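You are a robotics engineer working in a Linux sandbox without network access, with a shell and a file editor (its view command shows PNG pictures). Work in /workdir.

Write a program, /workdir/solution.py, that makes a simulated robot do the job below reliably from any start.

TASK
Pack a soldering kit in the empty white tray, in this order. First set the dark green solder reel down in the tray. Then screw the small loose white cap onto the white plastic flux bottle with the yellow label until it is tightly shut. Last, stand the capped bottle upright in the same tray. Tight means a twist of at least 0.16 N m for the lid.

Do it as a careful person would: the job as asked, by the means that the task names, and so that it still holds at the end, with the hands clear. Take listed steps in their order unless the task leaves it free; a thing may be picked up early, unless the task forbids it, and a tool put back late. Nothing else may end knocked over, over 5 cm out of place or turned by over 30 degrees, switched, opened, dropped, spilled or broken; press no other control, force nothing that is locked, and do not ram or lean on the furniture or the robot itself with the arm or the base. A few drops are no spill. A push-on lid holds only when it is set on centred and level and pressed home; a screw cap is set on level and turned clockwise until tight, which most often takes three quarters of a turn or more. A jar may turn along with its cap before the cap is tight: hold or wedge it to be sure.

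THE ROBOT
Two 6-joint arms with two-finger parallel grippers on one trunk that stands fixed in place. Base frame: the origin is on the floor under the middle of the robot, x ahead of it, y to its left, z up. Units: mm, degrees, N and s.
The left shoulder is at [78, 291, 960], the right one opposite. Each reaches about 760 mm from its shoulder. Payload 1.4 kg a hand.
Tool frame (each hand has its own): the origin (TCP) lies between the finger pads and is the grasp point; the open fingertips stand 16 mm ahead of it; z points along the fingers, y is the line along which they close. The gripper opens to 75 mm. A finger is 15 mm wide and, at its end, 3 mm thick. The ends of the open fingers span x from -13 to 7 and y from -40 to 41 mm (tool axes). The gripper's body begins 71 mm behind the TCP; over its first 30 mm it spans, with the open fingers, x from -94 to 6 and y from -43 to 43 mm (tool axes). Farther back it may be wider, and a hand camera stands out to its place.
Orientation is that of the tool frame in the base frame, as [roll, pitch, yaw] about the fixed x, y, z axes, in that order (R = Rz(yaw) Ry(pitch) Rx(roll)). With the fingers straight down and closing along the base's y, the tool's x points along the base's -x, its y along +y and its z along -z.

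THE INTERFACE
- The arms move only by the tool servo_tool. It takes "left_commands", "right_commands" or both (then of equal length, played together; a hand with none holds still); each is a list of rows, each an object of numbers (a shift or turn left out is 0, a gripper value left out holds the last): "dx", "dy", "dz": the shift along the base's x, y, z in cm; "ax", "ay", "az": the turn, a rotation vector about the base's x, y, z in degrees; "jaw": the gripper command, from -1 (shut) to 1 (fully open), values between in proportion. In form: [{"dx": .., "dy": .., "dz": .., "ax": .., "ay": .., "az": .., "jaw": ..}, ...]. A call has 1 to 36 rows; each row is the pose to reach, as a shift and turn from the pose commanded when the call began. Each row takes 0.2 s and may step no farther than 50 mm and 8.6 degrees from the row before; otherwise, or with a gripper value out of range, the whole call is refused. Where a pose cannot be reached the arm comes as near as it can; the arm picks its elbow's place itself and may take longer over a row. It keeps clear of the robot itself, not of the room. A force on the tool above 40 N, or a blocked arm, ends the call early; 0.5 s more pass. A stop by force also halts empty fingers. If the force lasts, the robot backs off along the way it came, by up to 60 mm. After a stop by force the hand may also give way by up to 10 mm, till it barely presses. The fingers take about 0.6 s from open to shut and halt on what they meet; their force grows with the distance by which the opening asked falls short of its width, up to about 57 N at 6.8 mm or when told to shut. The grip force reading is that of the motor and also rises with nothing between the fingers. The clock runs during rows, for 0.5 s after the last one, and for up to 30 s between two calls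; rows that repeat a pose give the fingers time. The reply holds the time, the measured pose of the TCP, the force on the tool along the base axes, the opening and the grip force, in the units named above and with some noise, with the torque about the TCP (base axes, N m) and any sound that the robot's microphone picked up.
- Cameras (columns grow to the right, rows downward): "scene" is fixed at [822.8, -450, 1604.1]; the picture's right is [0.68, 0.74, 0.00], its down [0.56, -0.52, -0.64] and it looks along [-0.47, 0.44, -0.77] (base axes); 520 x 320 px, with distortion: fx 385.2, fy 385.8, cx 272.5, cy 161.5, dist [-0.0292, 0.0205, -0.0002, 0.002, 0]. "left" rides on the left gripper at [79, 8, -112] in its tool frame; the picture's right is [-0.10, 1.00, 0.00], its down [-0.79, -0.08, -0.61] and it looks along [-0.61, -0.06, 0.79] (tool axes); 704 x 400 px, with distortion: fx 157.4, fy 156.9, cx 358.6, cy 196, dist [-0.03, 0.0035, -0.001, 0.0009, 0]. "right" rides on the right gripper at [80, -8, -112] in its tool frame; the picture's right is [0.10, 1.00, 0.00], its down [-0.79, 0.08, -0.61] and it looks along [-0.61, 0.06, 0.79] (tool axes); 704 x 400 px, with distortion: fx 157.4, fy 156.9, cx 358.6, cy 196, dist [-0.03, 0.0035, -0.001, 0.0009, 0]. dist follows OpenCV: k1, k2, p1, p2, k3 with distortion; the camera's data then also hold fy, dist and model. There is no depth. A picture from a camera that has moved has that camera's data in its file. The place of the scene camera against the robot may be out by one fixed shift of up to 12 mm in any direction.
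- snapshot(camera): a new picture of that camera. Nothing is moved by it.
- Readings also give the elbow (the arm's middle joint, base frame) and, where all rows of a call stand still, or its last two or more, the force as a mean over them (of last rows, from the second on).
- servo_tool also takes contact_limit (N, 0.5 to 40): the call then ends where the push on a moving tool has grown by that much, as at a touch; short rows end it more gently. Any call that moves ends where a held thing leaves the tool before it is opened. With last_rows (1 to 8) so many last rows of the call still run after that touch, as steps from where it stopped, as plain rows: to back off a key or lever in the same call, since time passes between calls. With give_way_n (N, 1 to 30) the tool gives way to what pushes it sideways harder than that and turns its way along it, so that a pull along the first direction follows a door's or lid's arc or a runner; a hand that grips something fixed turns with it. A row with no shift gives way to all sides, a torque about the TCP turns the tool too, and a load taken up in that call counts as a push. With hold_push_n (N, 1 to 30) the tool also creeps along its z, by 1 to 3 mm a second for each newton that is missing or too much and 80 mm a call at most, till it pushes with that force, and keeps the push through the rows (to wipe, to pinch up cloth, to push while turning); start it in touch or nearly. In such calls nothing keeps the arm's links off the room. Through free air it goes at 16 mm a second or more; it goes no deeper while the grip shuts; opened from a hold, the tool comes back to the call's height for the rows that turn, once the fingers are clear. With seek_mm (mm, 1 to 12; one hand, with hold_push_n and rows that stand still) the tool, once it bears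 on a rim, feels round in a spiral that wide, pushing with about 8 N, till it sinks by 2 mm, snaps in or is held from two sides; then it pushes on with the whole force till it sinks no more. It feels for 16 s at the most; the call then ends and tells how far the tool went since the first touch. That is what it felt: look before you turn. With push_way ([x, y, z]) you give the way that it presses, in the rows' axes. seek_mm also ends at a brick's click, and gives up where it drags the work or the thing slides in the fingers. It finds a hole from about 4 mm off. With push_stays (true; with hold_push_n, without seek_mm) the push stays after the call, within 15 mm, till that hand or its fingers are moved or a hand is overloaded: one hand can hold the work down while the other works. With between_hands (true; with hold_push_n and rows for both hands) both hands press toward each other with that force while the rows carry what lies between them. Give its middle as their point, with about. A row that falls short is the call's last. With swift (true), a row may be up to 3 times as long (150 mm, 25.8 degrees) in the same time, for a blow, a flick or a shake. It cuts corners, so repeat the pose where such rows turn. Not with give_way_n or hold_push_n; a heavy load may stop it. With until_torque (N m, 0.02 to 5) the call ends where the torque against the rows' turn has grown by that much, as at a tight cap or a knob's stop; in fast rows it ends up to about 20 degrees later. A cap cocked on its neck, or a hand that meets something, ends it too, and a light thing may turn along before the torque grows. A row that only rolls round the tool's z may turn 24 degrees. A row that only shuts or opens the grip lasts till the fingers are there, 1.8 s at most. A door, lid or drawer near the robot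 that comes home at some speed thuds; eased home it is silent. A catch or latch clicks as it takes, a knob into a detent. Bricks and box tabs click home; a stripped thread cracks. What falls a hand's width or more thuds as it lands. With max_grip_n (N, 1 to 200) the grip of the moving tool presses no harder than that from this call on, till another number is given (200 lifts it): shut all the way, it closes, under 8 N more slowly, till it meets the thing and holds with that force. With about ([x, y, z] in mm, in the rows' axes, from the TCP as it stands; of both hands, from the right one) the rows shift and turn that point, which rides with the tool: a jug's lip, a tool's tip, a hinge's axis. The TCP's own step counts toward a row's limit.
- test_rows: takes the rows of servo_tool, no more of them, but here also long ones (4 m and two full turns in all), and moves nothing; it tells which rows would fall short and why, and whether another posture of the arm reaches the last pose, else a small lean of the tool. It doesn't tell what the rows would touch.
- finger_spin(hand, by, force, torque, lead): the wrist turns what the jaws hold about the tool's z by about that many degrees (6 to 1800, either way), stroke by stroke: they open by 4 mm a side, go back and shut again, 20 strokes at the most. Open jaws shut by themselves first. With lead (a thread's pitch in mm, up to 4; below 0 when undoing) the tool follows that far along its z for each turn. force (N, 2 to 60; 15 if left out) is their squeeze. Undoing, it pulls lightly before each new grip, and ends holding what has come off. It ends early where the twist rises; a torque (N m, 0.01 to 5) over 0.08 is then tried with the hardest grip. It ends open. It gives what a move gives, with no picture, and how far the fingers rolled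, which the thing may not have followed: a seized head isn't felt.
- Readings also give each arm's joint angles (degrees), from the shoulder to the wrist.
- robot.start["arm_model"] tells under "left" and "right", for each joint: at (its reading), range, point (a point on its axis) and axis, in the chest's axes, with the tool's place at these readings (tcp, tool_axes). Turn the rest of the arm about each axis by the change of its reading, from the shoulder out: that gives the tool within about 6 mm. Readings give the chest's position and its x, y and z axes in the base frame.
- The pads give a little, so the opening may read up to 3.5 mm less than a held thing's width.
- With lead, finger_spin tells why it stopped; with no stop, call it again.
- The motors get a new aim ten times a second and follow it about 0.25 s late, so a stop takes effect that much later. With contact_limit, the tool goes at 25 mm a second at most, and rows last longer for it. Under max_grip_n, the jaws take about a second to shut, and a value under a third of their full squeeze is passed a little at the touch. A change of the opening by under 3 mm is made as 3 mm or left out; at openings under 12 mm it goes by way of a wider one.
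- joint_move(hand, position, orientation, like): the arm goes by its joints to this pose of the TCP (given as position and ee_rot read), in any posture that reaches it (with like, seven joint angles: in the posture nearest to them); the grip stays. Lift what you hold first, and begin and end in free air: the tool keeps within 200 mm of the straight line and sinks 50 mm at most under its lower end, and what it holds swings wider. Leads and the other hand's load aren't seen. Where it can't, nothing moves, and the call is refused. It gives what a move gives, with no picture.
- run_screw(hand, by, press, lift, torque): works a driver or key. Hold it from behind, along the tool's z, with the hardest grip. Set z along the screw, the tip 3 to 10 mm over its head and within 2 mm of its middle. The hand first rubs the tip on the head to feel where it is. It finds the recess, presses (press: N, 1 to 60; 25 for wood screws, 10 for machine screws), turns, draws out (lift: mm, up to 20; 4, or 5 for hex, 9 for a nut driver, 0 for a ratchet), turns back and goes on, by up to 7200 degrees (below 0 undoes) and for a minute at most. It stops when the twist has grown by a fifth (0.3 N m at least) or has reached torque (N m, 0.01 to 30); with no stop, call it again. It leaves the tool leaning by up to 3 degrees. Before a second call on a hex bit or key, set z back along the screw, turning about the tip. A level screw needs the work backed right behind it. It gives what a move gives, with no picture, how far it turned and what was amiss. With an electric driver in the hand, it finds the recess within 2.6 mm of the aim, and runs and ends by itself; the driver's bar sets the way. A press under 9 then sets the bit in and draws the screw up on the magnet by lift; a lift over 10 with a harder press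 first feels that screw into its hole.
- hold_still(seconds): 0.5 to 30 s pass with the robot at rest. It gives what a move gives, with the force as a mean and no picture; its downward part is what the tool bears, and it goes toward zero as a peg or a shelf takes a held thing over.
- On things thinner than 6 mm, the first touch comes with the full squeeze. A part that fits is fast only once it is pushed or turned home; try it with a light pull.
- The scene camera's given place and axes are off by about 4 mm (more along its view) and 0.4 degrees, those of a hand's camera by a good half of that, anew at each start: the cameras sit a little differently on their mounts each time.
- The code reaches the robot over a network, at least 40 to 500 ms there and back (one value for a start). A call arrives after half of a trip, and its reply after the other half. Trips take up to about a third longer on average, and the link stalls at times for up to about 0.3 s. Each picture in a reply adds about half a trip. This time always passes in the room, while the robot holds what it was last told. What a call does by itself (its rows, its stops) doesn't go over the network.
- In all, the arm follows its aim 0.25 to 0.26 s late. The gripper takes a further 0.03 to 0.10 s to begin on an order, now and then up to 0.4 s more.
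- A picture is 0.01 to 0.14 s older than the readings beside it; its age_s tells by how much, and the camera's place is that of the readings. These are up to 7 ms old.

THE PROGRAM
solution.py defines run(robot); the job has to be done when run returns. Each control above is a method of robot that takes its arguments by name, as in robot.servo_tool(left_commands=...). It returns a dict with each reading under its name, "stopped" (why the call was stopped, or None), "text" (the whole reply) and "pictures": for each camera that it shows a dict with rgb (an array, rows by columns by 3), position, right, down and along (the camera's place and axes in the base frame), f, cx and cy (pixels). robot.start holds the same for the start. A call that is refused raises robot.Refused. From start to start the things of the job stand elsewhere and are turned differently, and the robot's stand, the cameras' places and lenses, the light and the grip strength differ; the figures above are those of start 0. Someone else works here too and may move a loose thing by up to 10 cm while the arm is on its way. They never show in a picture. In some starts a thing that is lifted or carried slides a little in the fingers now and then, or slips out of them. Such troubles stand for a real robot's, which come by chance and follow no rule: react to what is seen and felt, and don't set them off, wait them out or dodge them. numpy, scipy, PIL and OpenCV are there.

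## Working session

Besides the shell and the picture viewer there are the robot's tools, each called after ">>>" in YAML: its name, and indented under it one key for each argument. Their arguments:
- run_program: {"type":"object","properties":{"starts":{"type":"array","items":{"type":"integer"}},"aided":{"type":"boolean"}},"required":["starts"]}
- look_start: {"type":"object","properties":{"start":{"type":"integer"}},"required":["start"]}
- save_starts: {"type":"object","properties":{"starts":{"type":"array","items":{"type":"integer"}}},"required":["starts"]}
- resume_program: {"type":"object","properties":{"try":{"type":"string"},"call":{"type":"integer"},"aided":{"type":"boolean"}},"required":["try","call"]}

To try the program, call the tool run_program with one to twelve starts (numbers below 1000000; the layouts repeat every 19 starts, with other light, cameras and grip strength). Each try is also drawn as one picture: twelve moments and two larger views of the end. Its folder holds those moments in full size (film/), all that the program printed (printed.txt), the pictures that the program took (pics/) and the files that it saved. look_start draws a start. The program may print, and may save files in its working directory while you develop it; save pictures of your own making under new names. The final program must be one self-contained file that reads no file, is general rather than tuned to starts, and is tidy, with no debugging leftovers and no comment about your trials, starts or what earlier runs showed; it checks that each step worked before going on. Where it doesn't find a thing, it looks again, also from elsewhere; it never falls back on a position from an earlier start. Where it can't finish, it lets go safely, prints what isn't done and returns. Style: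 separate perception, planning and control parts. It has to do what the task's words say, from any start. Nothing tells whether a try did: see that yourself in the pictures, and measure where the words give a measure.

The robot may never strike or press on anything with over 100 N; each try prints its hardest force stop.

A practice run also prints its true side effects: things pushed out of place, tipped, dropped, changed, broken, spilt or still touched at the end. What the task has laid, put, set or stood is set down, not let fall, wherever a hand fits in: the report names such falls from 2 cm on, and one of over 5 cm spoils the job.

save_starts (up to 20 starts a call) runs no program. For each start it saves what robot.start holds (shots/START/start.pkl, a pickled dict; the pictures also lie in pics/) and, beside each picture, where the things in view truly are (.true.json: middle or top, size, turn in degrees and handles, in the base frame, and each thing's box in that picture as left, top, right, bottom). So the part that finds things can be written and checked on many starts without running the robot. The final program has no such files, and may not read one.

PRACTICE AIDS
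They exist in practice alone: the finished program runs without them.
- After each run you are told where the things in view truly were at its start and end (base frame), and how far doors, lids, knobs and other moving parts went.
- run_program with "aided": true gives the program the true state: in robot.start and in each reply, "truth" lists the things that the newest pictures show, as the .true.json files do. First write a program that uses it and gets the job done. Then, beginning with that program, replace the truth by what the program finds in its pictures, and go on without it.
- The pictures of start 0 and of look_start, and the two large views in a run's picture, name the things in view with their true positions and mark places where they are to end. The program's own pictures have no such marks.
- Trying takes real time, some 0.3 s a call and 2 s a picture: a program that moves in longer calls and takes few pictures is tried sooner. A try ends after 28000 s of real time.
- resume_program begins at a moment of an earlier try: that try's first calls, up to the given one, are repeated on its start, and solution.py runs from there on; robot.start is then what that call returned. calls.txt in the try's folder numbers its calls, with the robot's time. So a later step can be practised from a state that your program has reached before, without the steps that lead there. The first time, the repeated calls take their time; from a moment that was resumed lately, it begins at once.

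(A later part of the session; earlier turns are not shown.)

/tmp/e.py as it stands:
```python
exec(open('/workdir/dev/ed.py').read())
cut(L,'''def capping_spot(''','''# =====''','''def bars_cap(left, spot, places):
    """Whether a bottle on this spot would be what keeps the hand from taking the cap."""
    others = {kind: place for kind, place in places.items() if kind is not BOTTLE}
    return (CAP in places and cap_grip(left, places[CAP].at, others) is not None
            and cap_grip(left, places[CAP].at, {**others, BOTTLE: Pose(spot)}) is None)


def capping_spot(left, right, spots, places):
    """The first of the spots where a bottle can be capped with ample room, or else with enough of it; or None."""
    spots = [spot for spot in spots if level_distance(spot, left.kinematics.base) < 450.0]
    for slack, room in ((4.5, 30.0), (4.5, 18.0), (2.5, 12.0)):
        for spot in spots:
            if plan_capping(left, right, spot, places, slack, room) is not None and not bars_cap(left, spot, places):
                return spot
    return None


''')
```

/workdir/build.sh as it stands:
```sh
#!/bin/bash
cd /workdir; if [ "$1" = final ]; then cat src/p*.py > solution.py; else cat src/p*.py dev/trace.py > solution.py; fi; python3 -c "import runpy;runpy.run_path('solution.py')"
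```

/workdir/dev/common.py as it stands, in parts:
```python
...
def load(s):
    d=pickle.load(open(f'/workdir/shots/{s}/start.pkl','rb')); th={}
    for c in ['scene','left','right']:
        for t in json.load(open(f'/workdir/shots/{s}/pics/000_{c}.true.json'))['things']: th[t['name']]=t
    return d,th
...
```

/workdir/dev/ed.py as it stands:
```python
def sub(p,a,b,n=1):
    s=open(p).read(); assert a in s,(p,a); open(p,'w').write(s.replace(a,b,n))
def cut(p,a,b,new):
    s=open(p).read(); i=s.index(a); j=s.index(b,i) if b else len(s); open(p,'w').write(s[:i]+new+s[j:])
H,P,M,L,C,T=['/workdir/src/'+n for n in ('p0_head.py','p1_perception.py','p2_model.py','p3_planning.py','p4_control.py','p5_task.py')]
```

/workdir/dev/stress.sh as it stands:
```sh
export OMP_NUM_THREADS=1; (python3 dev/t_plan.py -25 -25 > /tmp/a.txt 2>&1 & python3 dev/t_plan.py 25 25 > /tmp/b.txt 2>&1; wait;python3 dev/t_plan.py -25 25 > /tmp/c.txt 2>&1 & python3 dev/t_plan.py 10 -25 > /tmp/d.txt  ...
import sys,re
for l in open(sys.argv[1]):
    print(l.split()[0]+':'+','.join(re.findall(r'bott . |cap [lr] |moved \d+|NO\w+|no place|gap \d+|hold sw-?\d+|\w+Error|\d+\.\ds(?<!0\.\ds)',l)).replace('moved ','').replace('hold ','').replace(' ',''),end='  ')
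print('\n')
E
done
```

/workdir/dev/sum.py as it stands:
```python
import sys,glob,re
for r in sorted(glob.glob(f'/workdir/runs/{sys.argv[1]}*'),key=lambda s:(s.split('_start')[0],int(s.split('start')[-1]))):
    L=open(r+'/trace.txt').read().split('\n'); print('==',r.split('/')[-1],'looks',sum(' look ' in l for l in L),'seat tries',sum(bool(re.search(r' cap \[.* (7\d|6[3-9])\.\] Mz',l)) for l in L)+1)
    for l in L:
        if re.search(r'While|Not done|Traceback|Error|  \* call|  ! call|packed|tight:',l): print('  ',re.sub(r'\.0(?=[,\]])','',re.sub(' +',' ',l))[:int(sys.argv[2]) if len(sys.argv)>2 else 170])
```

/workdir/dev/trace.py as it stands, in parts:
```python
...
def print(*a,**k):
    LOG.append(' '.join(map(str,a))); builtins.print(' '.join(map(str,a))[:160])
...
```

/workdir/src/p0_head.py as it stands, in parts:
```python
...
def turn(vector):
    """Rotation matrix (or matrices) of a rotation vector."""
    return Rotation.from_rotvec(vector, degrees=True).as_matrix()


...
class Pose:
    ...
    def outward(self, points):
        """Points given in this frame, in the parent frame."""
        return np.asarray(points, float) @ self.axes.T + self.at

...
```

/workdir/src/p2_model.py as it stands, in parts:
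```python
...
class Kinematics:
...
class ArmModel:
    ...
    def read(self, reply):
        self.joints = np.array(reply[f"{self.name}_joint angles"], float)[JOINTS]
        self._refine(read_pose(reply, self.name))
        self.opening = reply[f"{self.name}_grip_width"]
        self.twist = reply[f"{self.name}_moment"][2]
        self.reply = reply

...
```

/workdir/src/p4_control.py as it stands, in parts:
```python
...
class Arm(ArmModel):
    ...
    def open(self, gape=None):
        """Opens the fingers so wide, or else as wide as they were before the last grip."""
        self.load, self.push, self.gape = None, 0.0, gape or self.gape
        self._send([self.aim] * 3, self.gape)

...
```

```bash
cd /workdir && sed -i "s/'''# =====''',/None,/" /tmp/e.py && python3 /tmp/e.py && ./build.sh && OMP_NUM_THREADS=1 python3 dev/t_plan.py | cut -c1-200 | sed -n '14p;8p' && bash dev/stress.sh
```

```text
7 reel r t45 sw0/40 el162/131 | bott l t55 sw0/0 el135/139 | moved 76 | gap 45 in42 out39 0.1s hold sw-12 el68 screw el[76, 58, 62] | cap sw-100 el111 | capp l t55 sw0/0 el139/134 |
13 reel r t45 sw80/0 el119/149 | bott l t55 sw0/0 el133/134 | moved 16 | gap 52 in42 out37 0.1s hold sw-12 el111 screw el[67, 45, 50] | cap sw100 el112 | capp l t55 sw0/0 el134/107 |
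0:gap50,sw0  1:gap64,sw0  2:capl,85,bottl,76,gap56,sw0  3:bottl,53,gap60,sw0  4:bottl,31,gap50,sw0  5:bottl,16,gap44,sw0  6:bottl,32,gap68,sw0  7:bottl,124,gap45,sw0  8:bottl,35,gap45,sw0  9:bottl,66,gap83,sw0,capl,116  10:gap56,sw0  11:bottl,77,gap32,sw-12  12:bottl,60,gap28,sw-24  13:bottl,93,gap73,sw0  14:bottl,34,gap48,sw0  15:bottl,193,gap56,sw0  16:gap50,sw0  17:bottl,136,gap94,sw0  18:bottl,35,gap19,sw0  

0:gap50,sw0  1:gap64,sw0  2:gap56,sw-12  3:gap50,sw0  4:gap50,sw0  5:gap32,sw0  6:gap56,sw0  7:gap53,sw-36,capl,35  8:gap20,sw-12  9:gap56,sw0  10:gap56,sw0  11:gap28,sw-24  12:gap50,2.0s,sw-48  13:gap53,sw-12  14:gap43,sw0  15:bottl,60,gap30,sw-24  16:gap50,sw0  17:bottl,59,gap33,sw0  18:gap45,sw-24  

0:gap50,sw0  1:gap64,sw0  2:capl,85,bottl,76,gap56,sw0  3:bottl,53,gap60,sw0  4:bottl,31,gap50,sw0  5:bottl,17,gap34,sw0  6:bottl,32,gap68,sw0  7:bottl,124,gap45,sw0  8:bottl,49,gap58,sw0  9:bottl,66,gap83,sw0,capl,116  10:gap56,sw0  11:bottl,77,gap32,sw-12  12:bottl,165,gap32,sw0  13:bottl,93,gap73,sw0  14:bottl,34,gap48,sw0  15:bottl,193,gap56,sw0  16:gap50,sw0  17:bottl,136,gap94,sw0  18:bottl,211,gap90,sw0  

0:gap50,sw0  1:gap64,sw0  2:gap56,sw-12  3:bottl,10,gap50,sw0  4:gap50,sw0  5:gap32,sw0  6:gap56,sw0  7:gap53,sw-36,capl,31  8:gap52,sw0  9:bottl,16,gap58,sw0  10:gap56,sw0  11:gap28,sw-24  12:bottl,11,gap50,2.5s,sw-48  13:gap53,sw-12  14:gap43,sw0  15:bottl,60,gap30,sw-24  16:gap50,sw0  17:bottl,81,gap37,sw0  18:gap45,sw-24  
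```

>>> run_program:
  starts: [19,20,22,23,24,25,26,27,28,29,30,31]
  aided: true

```text
start 19: the program ran to its end; ended at 243 s after 142 calls; force stops 0; side effects: none; picture: runs/028_start19/film.png
truly, at the start (base frame, mm): solder reel middle [483.0, -223.0, 772.0], turned 173.0 degrees; parts tray middle [512.0, -75.0, 765.0], turned 81.0 degrees; flux bottle middle [423.0, 121.0, 814.0], turned -31.0 degrees; lid middle [432.0, 270.0, 758.0], turned -90.0 degrees; calibration plate middle [657.0, 95.0, 757.0], turned -86.0 degrees
truly, at the end (base frame, mm): solder reel middle [557.0, -83.0, 776.0], turned -174.0 degrees; parts tray middle [512.0, -75.0, 765.0], turned 81.0 degrees; flux bottle middle [459.0, -83.0, 818.0], turned -57.0 degrees; lid middle [459.0, -83.0, 877.0], turned 43.0 degrees
truly, parts that move: inspect button slides from 0 (shut) to 3 (open) mm: -0 at the start, -0 to -0 on the way, -0 at the end; tester hood turns from 0 (shut) to 92 (open) degrees: -0 at the start, -0 to -0 on the way, -0 at the end; test button slides from 0 (shut) to 3 (open) mm: -0 at the start, -0 to -0 on the way, -0 at the end; tool drawer slides from 0 (shut) to 380 (open) mm: 0 at the start, 0 to 0 on the way, 0 at the end; spares drawer slides from 0 (shut) to 380 (open) mm: 0 at the start, 0 to 0 on the way, 0 at the end; read code button slides from 0 (shut) to 3 (open) mm: -0 at the start, -0 to -0 on the way, -0 at the end; stock cupboard door turns from 0 (shut) to 110 (open) degrees: 0 at the start, 0 to 0 on the way, 0 at the end
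The cap is tight: both hands felt at least 0.54 N m.
The kit is packed.

start 20: the program ran to its end; ended at 245 s after 145 calls; force stops 0; side effects: none; picture: runs/028_start20/film.png
truly, at the start (base frame, mm): solder reel middle [414.0, -371.0, 772.0], turned -179.0 degrees; parts tray middle [503.0, -118.0, 765.0], turned 131.0 degrees; flux bottle middle [400.0, 160.0, 814.0], turned 100.0 degrees; lid middle [490.0, 172.0, 758.0], turned -90.0 degrees
truly, at the end (base frame, mm): solder reel middle [467.0, -152.0, 776.0], turned -148.0 degrees; parts tray middle [503.0, -118.0, 765.0], turned 131.0 degrees; flux bottle middle [542.0, -106.0, 818.0], turned 74.0 degrees; lid middle [542.0, -106.0, 877.0], turned 73.0 degrees
truly, parts that move: inspect button slides from 0 (shut) to 3 (open) mm: -0 at the start, -0 to -0 on the way, -0 at the end; read code button slides from 0 (shut) to 3 (open) mm: -0 at the start, -0 to -0 on the way, -0 at the end; tester hood turns from 0 (shut) to 92 (open) degrees: -0 at the start, -0 to -0 on the way, -0 at the end; test button slides from 0 (shut) to 3 (open) mm: -0 at the start, -0 to -0 on the way, -0 at the end; tool drawer slides from 0 (shut) to 380 (open) mm: 0 at the start, 0 to 0 on the way, 0 at the end; spares drawer slides from 0 (shut) to 380 (open) mm: 0 at the start, 0 to 0 on the way, 0 at the end
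The cap is tight: both hands felt at least 0.39 N m.
The kit is packed.

start 22: the program ran to its end; ended at 314 s after 170 calls; force stops 0; side effects: none; picture: runs/028_start22/film.png
truly, at the start (base frame, mm): solder reel middle [508.0, -288.0, 772.0], turned -156.0 degrees; parts tray middle [549.0, -96.0, 765.0], turned 161.0 degrees; flux bottle middle [500.0, 151.0, 814.0], turned -88.0 degrees; lid middle [432.0, 270.0, 758.0], turned -90.0 degrees
truly, at the end (base frame, mm): solder reel middle [527.0, -145.0, 776.0], turned -164.0 degrees; parts tray middle [549.0, -96.0, 765.0], turned 161.0 degrees; flux bottle middle [563.0, -60.0, 818.0], turned -111.0 degrees; lid middle [563.0, -60.0, 877.0], turned 49.0 degrees
truly, parts that move: inspect button slides from 0 (shut) to 3 (open) mm: -0 at the start, -0 to -0 on the way, -0 at the end; tester hood turns from 0 (shut) to 92 (open) degrees: -0 at the start, -0 to -0 on the way, -0 at the end; test button slides from 0 (shut) to 3 (open) mm: -0 at the start, -0 to -0 on the way, -0 at the end; tool drawer slides from 0 (shut) to 380 (open) mm: 0 at the start, 0 to 0 on the way, 0 at the end; spares drawer slides from 0 (shut) to 380 (open) mm: 0 at the start, 0 to 0 on the way, 0 at the end; read code button slides from 0 (shut) to 3 (open) mm: -0 at the start, -0 to -0 on the way, -0 at the end; stock cupboard door turns from 0 (shut) to 110 (open) degrees: 0 at the start, 0 to 0 on the way, 0 at the end
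The cap is tight: both hands felt at least 0.35 N m.
The kit is packed.

start 23: the program ran to its end; ended at 278 s after 142 calls; force stops 0; side effects: none; picture: runs/028_start23/film.png
truly, at the start (base frame, mm): solder reel middle [535.0, -391.0, 772.0], turned 174.0 degrees; parts tray middle [546.0, -30.0, 765.0], turned -13.0 degrees; flux bottle middle [474.0, 150.0, 814.0], turned -133.0 degrees; lid middle [540.0, 239.0, 758.0], turned -90.0 degrees
truly, at the end (base frame, mm): solder reel middle [533.0, -80.0, 776.0], turned -130.0 degrees; parts tray middle [546.0, -30.0, 765.0], turned -13.0 degrees; flux bottle middle [568.0, 4.0, 818.0], turned -151.0 degrees
truly, parts that move: tester hood turns from 0 (shut) to 92 (open) degrees: -0 at the start, -0 to -0 on the way, -0 at the end; test button slides from 0 (shut) to 3 (open) mm: -0 at the start, -0 to -0 on the way, -0 at the end; tool drawer slides from 0 (shut) to 380 (open) mm: 0 at the start, 0 to 0 on the way, 0 at the end; spares drawer slides from 0 (shut) to 380 (open) mm: 0 at the start, 0 to 0 on the way, 0 at the end; inspect button slides from 0 (shut) to 3 (open) mm: -0 at the start, -0 to -0 on the way, -0 at the end
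The cap is tight: both hands felt at least 0.41 N m.
The kit is packed.

start 24: the program ran to its end; ended at 237 s after 136 calls; force stops 0; side effects: none; picture: runs/028_start24/film.png
truly, at the start (base frame, mm): solder reel middle [534.0, -414.0, 772.0], turned -112.0 degrees; parts tray middle [462.0, -157.0, 765.0], turned 0.0 degrees; flux bottle middle [423.0, 74.0, 814.0], turned 72.0 degrees; lid middle [418.0, 170.0, 758.0], turned -90.0 degrees; calibration plate middle [643.0, -5.0, 757.0], turned -86.0 degrees
truly, at the end (base frame, mm): solder reel middle [460.0, -205.0, 776.0], turned -86.0 degrees; parts tray middle [462.0, -157.0, 765.0], turned 0.0 degrees; flux bottle middle [480.0, -118.0, 818.0], turned 34.0 degrees; lid middle [480.0, -118.0, 877.0], turned -25.0 degrees
truly, parts that move: inspect button slides from 0 (shut) to 3 (open) mm: -0 at the start, -0 to -0 on the way, -0 at the end; read code button slides from 0 (shut) to 3 (open) mm: -0 at the start, -0 to -0 on the way, -0 at the end; calibrate button slides from 0 (shut) to 3 (open) mm: -0 at the start, -0 to -0 on the way, -0 at the end; tester hood turns from 0 (shut) to 92 (open) degrees: -0 at the start, -0 to -0 on the way, -0 at the end; tool drawer slides from 0 (shut) to 380 (open) mm: 0 at the start, 0 to 0 on the way, 0 at the end; test button slides from 0 (shut) to 3 (open) mm: -0 at the start, -0 to -0 on the way, -0 at the end; spares drawer slides from 0 (shut) to 380 (open) mm: 0 at the start, 0 to 0 on the way, 0 at the end; stock cupboard door turns from 0 (shut) to 110 (open) degrees: 0 at the start, 0 to 0 on the way, 0 at the end
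The cap is tight: both hands felt at least 0.35 N m.
The kit is packed.

start 25: the program ran to its end; ended at 270 s after 142 calls; force stops 0; side effects: none; picture: runs/028_start25/film.png
truly, at the start (base frame, mm): solder reel middle [587.0, -333.0, 772.0], turned 163.0 degrees; parts tray middle [521.0, -128.0, 765.0], turned 8.0 degrees; flux bottle middle [486.0, 188.0, 814.0], turned -115.0 degrees; lid middle [501.0, 270.0, 758.0], turned -90.0 degrees
truly, at the end (base frame, mm): solder reel middle [525.0, -175.0, 776.0], turned -178.0 degrees; parts tray middle [521.0, -128.0, 765.0], turned 8.0 degrees; flux bottle middle [500.0, -93.0, 818.0], turned -150.0 degrees; lid middle [500.0, -93.0, 877.0], turned 0.0 degrees
truly, parts that move: tester hood turns from 0 (shut) to 92 (open) degrees: -0 at the start, -0 to -0 on the way, -0 at the end; test button slides from 0 (shut) to 3 (open) mm: -0 at the start, -0 to -0 on the way, -0 at the end; tool drawer slides from 0 (shut) to 380 (open) mm: 0 at the start, 0 to 0 on the way, 0 at the end; spares drawer slides from 0 (shut) to 380 (open) mm: 0 at the start, 0 to 0 on the way, 0 at the end; calibrate button slides from 0 (shut) to 3 (open) mm: -0 at the start, -0 to -0 on the way, -0 at the end; stock cupboard door turns from 0 (shut) to 110 (open) degrees: 0 at the start, 0 to 0 on the way, 0 at the end; inspect button slides from 0 (shut) to 3 (open) mm: -0 at the start, -0 to -0 on the way, -0 at the end
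The cap is tight: both hands felt at least 0.53 N m.
The kit is packed.

start 26: the program ran to its end; ended at 343 s after 183 calls; force stops 0; side effects: none; picture: runs/028_start26/film.png
truly, at the start (base frame, mm): solder reel middle [359.0, -295.0, 772.0], turned 176.0 degrees; parts tray middle [394.0, -55.0, 765.0], turned 0.0 degrees; flux bottle middle [488.0, 184.0, 814.0], turned -68.0 degrees; lid middle [416.0, 220.0, 758.0], turned -90.0 degrees; plug-in relay middle [655.0, -85.0, 759.0], turned -70.0 degrees; tester hood middle [673.0, -265.0, 837.0], turned to -0.0 degrees (shut 0.0, open 92.0); calibration plate middle [641.0, 45.0, 757.0], turned -86.0 degrees; power board middle [691.0, 182.0, 781.0], turned -90.0 degrees; tool drawer middle [492.0, -153.0, 578.0], slid to 0.0 (shut 0.0, open 380.0)
truly, at the end (base frame, mm): solder reel middle [395.0, -104.0, 776.0], turned -114.0 degrees; parts tray middle [394.0, -55.0, 765.0], turned 0.0 degrees; flux bottle middle [379.0, -14.0, 818.0], turned -105.0 degrees; lid middle [379.0, -14.0, 877.0], turned -7.0 degrees; test button middle [655.0, -410.0, 794.0], slid to -0.0 (shut 0.0, open 3.0); tester hood middle [673.0, -265.0, 837.0], turned to -0.0 degrees (shut 0.0, open 92.0); inspect button middle [672.0, 440.0, 808.0], slid to -0.0 (shut 0.0, open 3.0)
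truly, parts that move: tester hood turns from 0 (shut) to 92 (open) degrees: -0 at the start, -0 to -0 on the way, -0 at the end; tool drawer slides from 0 (shut) to 380 (open) mm: 0 at the start, 0 to 0 on the way, 0 at the end; inspect button slides from 0 (shut) to 3 (open) mm: -0 at the start, -0 to -0 on the way, -0 at the end; read code button slides from 0 (shut) to 3 (open) mm: -0 at the start, -0 to -0 on the way, -0 at the end; calibrate button slides from 0 (shut) to 3 (open) mm: -0 at the start, -0 to -0 on the way, -0 at the end; test button slides from 0 (shut) to 3 (open) mm: -0 at the start, -0 to -0 on the way, -0 at the end; spares drawer slides from 0 (shut) to 380 (open) mm: 0 at the start, 0 to 0 on the way, 0 at the end; stock cupboard door turns from 0 (shut) to 110 (open) degrees: 0 at the start, 0 to 0 on the way, 0 at the end
The cap is tight: both hands felt at least 0.46 N m.
The kit is packed.

start 27: the program ran to its end; ended at 243 s after 144 calls; force stops 0; side effects: none; picture: runs/028_start27/film.png
truly, at the start (base frame, mm): solder reel middle [434.0, -451.0, 772.0], turned -53.0 degrees; parts tray middle [550.0, -182.0, 765.0], turned 173.0 degrees; flux bottle middle [428.0, 43.0, 814.0], turned -112.0 degrees; lid middle [490.0, 167.0, 758.0], turned -90.0 degrees; tester hood middle [723.0, -265.0, 837.0], turned to -0.0 degrees (shut 0.0, open 92.0)
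truly, at the end (base frame, mm): solder reel middle [537.0, -231.0, 776.0], turned -23.0 degrees; parts tray middle [550.0, -182.0, 765.0], turned 173.0 degrees; flux bottle middle [570.0, -144.0, 818.0], turned -124.0 degrees; lid middle [570.0, -144.0, 877.0], turned 55.0 degrees
truly, parts that move: tester hood turns from 0 (shut) to 92 (open) degrees: -0 at the start, -0 to -0 on the way, -0 at the end; inspect button slides from 0 (shut) to 3 (open) mm: -0 at the start, -0 to -0 on the way, -0 at the end; read code button slides from 0 (shut) to 3 (open) mm: -0 at the start, -0 to -0 on the way, -0 at the end; test button slides from 0 (shut) to 3 (open) mm: -0 at the start, -0 to -0 on the way, -0 at the end; tool drawer slides from 0 (shut) to 380 (open) mm: 0 at the start, 0 to 0 on the way, 0 at the end; spares drawer slides from 0 (shut) to 380 (open) mm: 0 at the start, 0 to 0 on the way, 0 at the end
The cap is tight: both hands felt at least 0.47 N m.
The kit is packed.

start 28: the program ran to its end; ended at 346 s after 206 calls; force stops 0; side effects: none; picture: runs/028_start28/film.png
truly, at the start (base frame, mm): solder reel middle [675.0, -319.0, 772.0], turned 104.0 degrees; parts tray middle [521.0, -131.0, 765.0], turned -142.0 degrees; flux bottle middle [489.0, 124.0, 814.0], turned 175.0 degrees; lid middle [570.0, 270.0, 758.0], turned -90.0 degrees
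truly, at the end (base frame, mm): solder reel middle [550.0, -169.0, 776.0], turned 101.0 degrees; parts tray middle [521.0, -131.0, 765.0], turned -142.0 degrees; flux bottle middle [511.0, -90.0, 818.0], turned 150.0 degrees; lid middle [511.0, -90.0, 877.0], turned 41.0 degrees
truly, parts that move: tester hood turns from 0 (shut) to 92 (open) degrees: -0 at the start, -0 to -0 on the way, -0 at the end; test button slides from 0 (shut) to 3 (open) mm: -0 at the start, -0 to -0 on the way, -0 at the end; tool drawer slides from 0 (shut) to 380 (open) mm: 0 at the start, 0 to 0 on the way, 0 at the end; spares drawer slides from 0 (shut) to 380 (open) mm: 0 at the start, 0 to 0 on the way, 0 at the end; inspect button slides from 0 (shut) to 3 (open) mm: -0 at the start, -0 to -0 on the way, -0 at the end; read code button slides from 0 (shut) to 3 (open) mm: -0 at the start, -0 to -0 on the way, -0 at the end; calibrate button slides from 0 (shut) to 3 (open) mm: -0 at the start, -0 to -0 on the way, -0 at the end; stock cupboard door turns from 0 (shut) to 110 (open) degrees: 0 at the start, 0 to 0 on the way, 0 at the end
The cap is tight: both hands felt at least 0.36 N m.
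The kit is packed.

start 29: the program ran to its end; ended at 222 s after 134 calls; force stops 0; side effects: none; picture: runs/028_start29/film.png
truly, at the start (base frame, mm): solder reel middle [525.0, -397.0, 772.0], turned -44.0 degrees; parts tray middle [524.0, -86.0, 765.0], turned 169.0 degrees; flux bottle middle [398.0, 141.0, 814.0], turned 144.0 degrees; lid middle [490.0, 214.0, 758.0], turned -90.0 degrees
truly, at the end (base frame, mm): solder reel middle [514.0, -135.0, 776.0], turned 28.0 degrees; parts tray middle [524.0, -86.0, 765.0], turned 169.0 degrees; flux bottle middle [521.0, -43.0, 818.0], turned 125.0 degrees; lid middle [521.0, -43.0, 877.0], turned 52.0 degrees
truly, parts that move: inspect button slides from 0 (shut) to 3 (open) mm: -0 at the start, -0 to -0 on the way, -0 at the end; tester hood turns from 0 (shut) to 92 (open) degrees: -0 at the start, -0 to -0 on the way, -0 at the end; test button slides from 0 (shut) to 3 (open) mm: -0 at the start, -0 to -0 on the way, -0 at the end; tool drawer slides from 0 (shut) to 380 (open) mm: 0 at the start, 0 to 0 on the way, 0 at the end; belt speed dial turns from -90 (shut) to 90 (open) degrees: 0 at the start, 0 to 0 on the way, 0 at the end; spares drawer slides from 0 (shut) to 380 (open) mm: 0 at the start, 0 to 0 on the way, 0 at the end; read code button slides from 0 (shut) to 3 (open) mm: -0 at the start, -0 to -0 on the way, -0 at the end
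The cap is tight: both hands felt at least 0.42 N m.
The kit is packed.

start 30: the program ran to its end; ended at 438 s after 237 calls; force stops 0; side effects: none; picture: runs/028_start30/film.png
truly, at the start (base frame, mm): solder reel middle [560.0, -228.0, 772.0], turned -153.0 degrees; parts tray middle [486.0, -13.0, 765.0], turned -85.0 degrees; flux bottle middle [496.0, 170.0, 814.0], turned 95.0 degrees; lid middle [490.0, 239.0, 758.0], turned -90.0 degrees
truly, at the end (base frame, mm): solder reel middle [429.0, -17.0, 776.0], turned -145.0 degrees; parts tray middle [486.0, -13.0, 765.0], turned -85.0 degrees; flux bottle middle [525.0, -9.0, 818.0], turned -176.0 degrees
truly, parts that move: inspect button slides from 0 (shut) to 3 (open) mm: -0 at the start, -0 to -0 on the way, -0 at the end; tester hood turns from 0 (shut) to 92 (open) degrees: -0 at the start, -0 to -0 on the way, -0 at the end; test button slides from 0 (shut) to 3 (open) mm: -0 at the start, -0 to -0 on the way, -0 at the end; tool drawer slides from 0 (shut) to 380 (open) mm: 0 at the start, 0 to 0 on the way, 0 at the end; spares drawer slides from 0 (shut) to 380 (open) mm: 0 at the start, 0 to 0 on the way, 0 at the end; read code button slides from 0 (shut) to 3 (open) mm: -0 at the start, -0 to -0 on the way, -0 at the end; calibrate button slides from 0 (shut) to 3 (open) mm: -0 at the start, -0 to -0 on the way, -0 at the end
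While trying to screw the cap tightly onto the bottle: the right arm was stopped: out of reach.
While trying to screw the cap tightly onto the bottle: the right arm was stopped: out of reach.
The cap is tight: both hands felt at least 0.36 N m.
The kit is packed.

start 31: the program ran to its end; ended at 312 s after 164 calls; force stops 0; side effects: none; picture: runs/028_start31/film.png
truly, at the start (base frame, mm): solder reel middle [511.0, -243.0, 772.0], turned 41.0 degrees; parts tray middle [466.0, 17.0, 765.0], turned -179.0 degrees; flux bottle middle [502.0, 196.0, 814.0], turned 130.0 degrees; lid middle [419.0, 270.0, 758.0], turned -90.0 degrees; power board middle [694.0, 305.0, 781.0], turned -92.0 degrees; power board middle [694.0, 232.0, 781.0], turned -90.0 degrees; power board middle [694.0, 378.0, 781.0], turned -89.0 degrees; calibration plate middle [644.0, 95.0, 757.0], turned -86.0 degrees; board tray middle [694.0, 305.0, 761.0], turned -90.0 degrees; plug-in relay middle [712.0, 294.0, 771.0], turned -92.0 degrees; plug-in relay middle [712.0, 368.0, 771.0], turned -89.0 degrees
truly, at the end (base frame, mm): solder reel middle [463.0, -30.0, 776.0], turned 67.0 degrees; parts tray middle [466.0, 17.0, 765.0], turned -179.0 degrees; flux bottle middle [481.0, 54.0, 818.0], turned 88.0 degrees; lid middle [481.0, 54.0, 877.0], turned -28.0 degrees
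truly, parts that move: inspect button slides from 0 (shut) to 3 (open) mm: -0 at the start, -0 to -0 on the way, -0 at the end; tester hood turns from 0 (shut) to 92 (open) degrees: -0 at the start, -0 to -0 on the way, -0 at the end; test button slides from 0 (shut) to 3 (open) mm: -0 at the start, -0 to -0 on the way, -0 at the end; tool drawer slides from 0 (shut) to 380 (open) mm: 0 at the start, 0 to 0 on the way, 0 at the end; spares drawer slides from 0 (shut) to 380 (open) mm: 0 at the start, 0 to 0 on the way, 0 at the end; read code button slides from 0 (shut) to 3 (open) mm: -0 at the start, -0 to -0 on the way, -0 at the end; stock cupboard door turns from 0 (shut) to 110 (open) degrees: 0 at the start, 0 to 0 on the way, 0 at the end
The cap is tight: both hands felt at least 0.46 N m.
The kit is packed.
```

```bash
cd /workdir && python3 dev/sum.py 028 130; for s in runs/028_start*; do echo -n "$(basename $s): dabs $(grep -c ' miss ' $s/trace.txt) twists $(grep -c ' twist ' $s/trace.txt) "; grep "cap \[.*rel" $s/trace.txt | awk '{for(i=1;i<=NF;i++) if($i=="rel") print $(i+1)}' | sed -n '1p;$p' | tr '\n' ' '; echo; done; grep -nE "! call|While" -B4 runs/028_start30/trace.txt | sed 's/  */ /g' | cut -c1-330
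```

```text
== 028_start19 looks 37 seat tries 5
    97.5 * call 62 flux bottle [424, 116, 815] tilt 4 yaw -31.0
    102.9 * call 63 flux bottle [423, 120, 814] tilt 1 yaw -32.0
   The cap is tight: both hands felt at least 0.54 N m.
   The kit is packed.
== 028_start20 looks 37 seat tries 4
   The cap is tight: both hands felt at least 0.39 N m.
   The kit is packed.
== 028_start22 looks 45 seat tries 4
    30.7 * call 14 solder reel [570, -264, 772] tilt 0 yaw -159.0
   The cap is tight: both hands felt at least 0.35 N m.
   The kit is packed.
== 028_start23 looks 37 seat tries 2
   The cap is tight: both hands felt at least 0.41 N m.
   The kit is packed.
== 028_start24 looks 37 seat tries 3
   The cap is tight: both hands felt at least 0.35 N m.
    212.0 * call 118 lid [427, 74, 874] tilt 0 yaw 6.0
   The kit is packed.
== 028_start25 looks 37 seat tries 8
    169.8 * call 86 flux bottle [482, 187, 814] tilt 0 yaw -121.0
   The cap is tight: both hands felt at least 0.53 N m.
   The kit is packed.
== 028_start26 looks 44 seat tries 11
   The cap is tight: both hands felt at least 0.46 N m.
   The kit is packed.
== 028_start27 looks 37 seat tries 5
    136.4 * call 80 flux bottle [423, 43, 815] tilt 3 yaw -117.0
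    136.4 * call 80 lid [419, 41, 875] tilt 4 yaw 97.0
    141.8 * call 81 flux bottle [428, 46, 814] tilt 0 yaw -117.0
    141.8 * call 81 lid [428, 46, 874] tilt 0 yaw 98.0
   The cap is tight: both hands felt at least 0.47 N m.
   The kit is packed.
== 028_start28 looks 56 seat tries 6
   The cap is tight: both hands felt at least 0.36 N m.
    290.6 * call 175 flux bottle [462, 136, 814] tilt 0 yaw 169.0
    290.6 * call 175 lid [462, 136, 874] tilt 0 yaw 60.0
   The kit is packed.
== 028_start29 looks 37 seat tries 3
   The cap is tight: both hands felt at least 0.42 N m.
   The kit is packed.
== 028_start30 looks 55 seat tries 4
    185.2 ! call 106 ['right hand out of reach, approached as far as the arm can: row 5 (row 5: the arm would meet the other arm; sho
   While trying to screw the cap tightly onto the bottle: the right arm was stopped: out of reach.
    262.5 ! call 143 ['right hand out of reach, approached as far as the arm can: row 5 (row 5: the arm would meet the other arm; sho
   While trying to screw the cap tightly onto the bottle: the right arm was stopped: out of reach.
   The cap is tight: both hands felt at least 0.36 N m.
   The kit is packed.
== 028_start31 looks 44 seat tries 2
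    195.5 * call 102 lid [446, 193, 874] tilt 1 yaw 44.0
   The cap is tight: both hands felt at least 0.46 N m.
   The kit is packed.
028_start19: dabs 2 twists 1 9.0 100.0 
028_start20: dabs 0 twists 1 269.0 359.0 
028_start22: dabs 1 twists 1 70.0 159.0 
028_start23: dabs 0 twists 1 155.0 245.0 
028_start24: dabs 1 twists 1 211.0 301.0 
028_start25: dabs 4 twists 1 60.0 150.0 
028_start26: dabs 6 twists 1 7.0 98.0 
028_start27: dabs 2 twists 1 89.0 179.0 
028_start28: dabs 2 twists 1 161.0 251.0 
028_start29: dabs 0 twists 1 197.0 287.0 
028_start30: dabs 0 twists 1 211.0 300.0 
028_start31: dabs 0 twists 1 154.0 244.0 
97- 170.1 close_on cap [102]
98- 171.7 width 26.4 sag [-0. -0.2 0.1 -0.2 -0.1 0.2]
99- 171.7 raise_by_cap 11.578201730003606 [103]
100- 172.9 travel right [365.3 134. 900. ] [104]
101: 185.2 ! call 106 ['right hand out of reach, approached as far as the arm can: row 5 (row 5: the arm would meet the other arm; short by 12.0 mm and 2.0 degrees)']
102- 185.2 withdraw_holding_hand 11.578201730003606 [106]
103:While trying to screw the cap tightly onto the bottle: the right arm was stopped: out of reach.
--
130- 248.8 close_on cap [139]
131- 250.4 width 26.4 sag [ 0. -0. 0.1 -0.2 0.1 0.1]
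132- 250.4 raise_by_cap 11.395863007016054 [140]
133- 251.6 travel right [367.3 131. 900. ] [141]
134: 262.5 ! call 143 ['right hand out of reach, approached as far as the arm can: row 5 (row 5: the arm would meet the other arm; short by 17.0 mm and 3.0 degrees)']
135- 262.5 withdraw_holding_hand 11.395863007016054 [143]
136:While trying to screw the cap tightly onto the bottle: the right arm was stopped: out of reach.
```

```bash
cd /workdir && sed -n '131,175p' runs/028_start30/trace.txt | grep -v look | sed 's/  */ /g' | cut -c1-120 | tail -25; cat > dev/meet.py <<'E'
exec(open('/workdir/dev/off.py').read())
np.set_printoptions(suppress=True,precision=0,linewidth=200)
run=sys.argv[1]; calls=list(map(int,sys.argv[2:]))
st=pickle.load(open(f'/workdir/runs/{run}/start.pkl','rb')); mv=pickle.load(open(f'/workdir/runs/{run}/moves.pkl','rb'))
K={s:Kinematics(st,s) for s in ('left','right')}
def pts(k,joints):
    link,o=Pose(np.zeros(3)),[]
    for rotation, point in zip(turn(k.axes*(joints-k.home)[:,None]),k.points):
        o.append(link.outward(point)); link=link*Pose(point-rotation@point,rotation)
    return np.array(o+[(link*k.tool).at])
for c in calls:
    i=[j for j,m in enumerate(mv) if m['n']==c][0]; m=mv[i]
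    L=[x for x in mv[:i] if x['side']!=m['side']][-1]
    print('other',L['j1'],*pts(K[L['side']],L['j1']))
    print('rows',len(m['aims']))
    for j in list(m['aims'][::max(1,len(m['aims'])//8)])+[m['aims'][-1],m['j1']]: print(j,*pts(K[m['side']],j)[2:])
E
python3 dev/meet.py 028_start30 105 106
```

```text
 296.8 grip_cap 66.12470838225295 [160]
 298.6 travel left [479.3 156.7 913. ] [161]
 307.1 close_on cap [166]
 308.9 width 26.7 sag [-0. 0. 0. -0.2 0. 0. ]
 308.9 screw [167]
 310.0 # call 168 in hand [-1. -1.3 67.2] tilt 1 believed [-1. 0.5 66.7] z 750.0 w 26.7
 310.0 cap [-1.4 1.3 -2.1] az 66 rel 323.0 [-1. 0. 60.] Mz 0.03 0.0
 315.6 # call 169 in hand [ 0.7 0.1 68.4] tilt 0 believed [-1. 0.5 66.7] z 750.0 w 26.7
 315.6 cap [ 1.8 2.1 -0.8] az -54 rel 323.0 [ 0. 0. 60.] Mz 0.1 -0.01
 317.0 release_cap [170]
 318.4 tighten [171]
 318.4 grip_cap 41.2842917946464 [171]
 323.6 close_on cap [174]
 325.2 width 26.4 sag [-0. -0.2 0.2 -0.3 0. 0. ]
 325.2 raise_by_cap 11.2842917946464 [175]
 326.4 travel right [370.2 137. 900. ] [176]
 339.8 # call 179 in hand [ 0.4 0.1 72.7] tilt 0 believed [-0.4 0.1 70.8] z 753.0 w 26.4
 351.1 close_on capped bottle [188]
 352.5 width 54.6 sag [-1.3 0.1 0.2 0.5 0.8 -0.2]
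 352.5 twist [189]
 353.9 # call 190 in hand [-1.7 1.5 72.5] tilt 1 believed [-0.4 0.1 70.8] z 785.0 w 26.4
 353.9 cap [-0.3 -0.7 -0.1] az 36 rel 319.0 [-1. -1. 60.] Mz 0.16 -0.13
 355.3 cap [-0.1 -0.6 -0.3] az 31 rel 313.0 [-1. 0. 60.] Mz 0.27 -0.14
 356.6 cap [-0. -0.7 -0.3] az 25 rel 307.0 [-1. 0. 60.] Mz 0.32 -0.18
 358.0 cap [ 0.9 -1.6 -0.5] az 19 rel 302.0 [-1. 0. 60.] Mz 0.34 -0.21
other [14. 44. 65. 68. 90. 59.] [ 60. 300. 919.] [ 79. 295. 960.] [ 256.  250. 1151.] [ 499.  187. 1128.] [ 540.  177. 1056.] [ 504.  186. 1019.] [478. 153. 887.]
rows 36
[-14.   1.  98.  79.  92. -16.] [  85. -306. 1224.] [ 329. -369. 1241.] [ 369. -379. 1168.] [ 331. -371. 1132.] [ 290. -376. 1000.]
[ -6.   4.  98.  68.  96. -13.] [  96. -304. 1223.] [ 347. -332. 1234.] [ 399. -338. 1168.] [ 366. -338. 1126.] [ 345. -359.  991.]
[  2.   6.  98.  57. 101.  -9.] [ 106. -299. 1223.] [ 358. -292. 1224.] [ 420. -290. 1167.] [ 394. -297. 1121.] [ 397. -328.  986.]
[ 10.   8.  98.  46. 105.  -6.] [ 116. -291. 1221.] [ 364. -249. 1213.] [ 433. -237. 1167.] [ 416. -249. 1118.] [ 442. -284.  987.]
[ 18.  10.  98.  35. 110.  -3.] [ 123. -280. 1220.] [ 363. -204. 1202.] [ 435. -181. 1167.] [ 428. -196. 1117.] [ 478. -228.  992.]
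[ 26.  12.  98.  25. 114.   0.] [ 129. -267. 1218.] [ 355. -159. 1191.] [ 428. -124. 1168.] [ 430. -139. 1117.] [ 502. -163. 1002.]
[ 34.  14.  97.  14. 119.   4.] [ 132. -252. 1216.] [ 340. -114. 1180.] [ 409.  -68. 1169.] [ 420.  -81. 1119.] [ 511.  -93. 1015.]
[ 42.  17.  97.   3. 123.   7.] [ 132. -236. 1213.] [ 317.  -72. 1168.] [ 380.  -16. 1170.] [ 399.  -25. 1121.] [ 504.  -22. 1031.]
[ 50.  19.  97.  -8. 127.  10.] [ 128. -220. 1210.] [ 288.  -32. 1156.] [ 342.   30. 1170.] [ 368.   27. 1124.] [ 482.   48. 1049.]
[ 56.  20.  97. -16. 131.  13.] [ 124. -207. 1207.] [ 262.   -5. 1147.] [ 308.   61. 1171.] [ 337.   63. 1126.] [ 455.   96. 1063.]
[ 55.  20.  97. -15. 131.  13.] [ 123. -209. 1208.] [ 262.   -6. 1149.] [ 308.   60. 1172.] [ 337.   62. 1128.] [ 454.   95. 1063.]
other [14. 44. 65. 68. 90. 59.] [ 60. 300. 919.] [ 79. 295. 960.] [ 256.  250. 1151.] [ 499.  187. 1128.] [ 540.  177. 1056.] [ 504.  186. 1019.] [478. 153. 887.]
rows 17
[ 58.  21.  97. -19. 132.  13.] [ 122. -203. 1206.] [ 253.    3. 1144.] [ 296.   70. 1171.] [ 326.   74. 1127.] [ 445.  112. 1068.]
[ 62.  22.  97. -24. 134.  15.] [ 117. -195. 1205.] [ 233.   19. 1138.] [ 270.   87. 1170.] [ 302.   94. 1129.] [ 422.  140. 1077.]
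[ 66.  23.  97. -29. 136.  17.] [ 111. -187. 1203.] [ 212.   33. 1131.] [ 243.  101. 1170.] [ 276.  112. 1130.] [ 395.  166. 1086.]
[ 69.  24.  97. -35. 139.  18.] [ 105. -179. 1201.] [ 189.   46. 1125.] [ 214.  113. 1169.] [ 248.  128. 1131.] [ 367.  189. 1095.]
[ 73.  25.  97. -40. 141.  20.] [  98. -172. 1198.] [ 166.   57. 1118.] [ 185.  122. 1168.] [ 219.  141. 1132.] [ 336.  210. 1104.]
[ 75.  27.  98. -42. 142.  20.] [  97. -165. 1195.] [ 159.   61. 1104.] [ 177.  128. 1152.] [ 211.  146. 1115.] [ 327.  214. 1085.]
[ 73.  30. 101. -38. 143.  19.] [ 105. -156. 1189.] [ 171.   59. 1075.] [ 194.  131. 1111.] [ 227.  141. 1070.] [ 344.  198. 1025.]
[ 70.  33. 105. -34. 144.  19.] [ 116. -144. 1181.] [ 186.   52. 1039.] [ 213.  129. 1059.] [ 244.  129. 1016.] [361. 168. 953.]
[ 68.  37. 108. -29. 144.  18.] [ 127. -134. 1171.] [ 199.   41. 1004.] [ 230.  119. 1008.] [257. 110. 963.] [371. 129. 888.]
[ 68.  37. 108. -29. 144.  18.] [ 127. -134. 1171.] [ 199.   41. 1004.] [ 230.  119. 1008.] [257. 110. 963.] [371. 129. 888.]
[ 63.  23.  97. -26. 137.  17.] [ 115. -190. 1203.] [ 224.   26. 1134.] [ 258.   94. 1168.] [ 291.  102. 1127.] [ 411.  149. 1079.]
```

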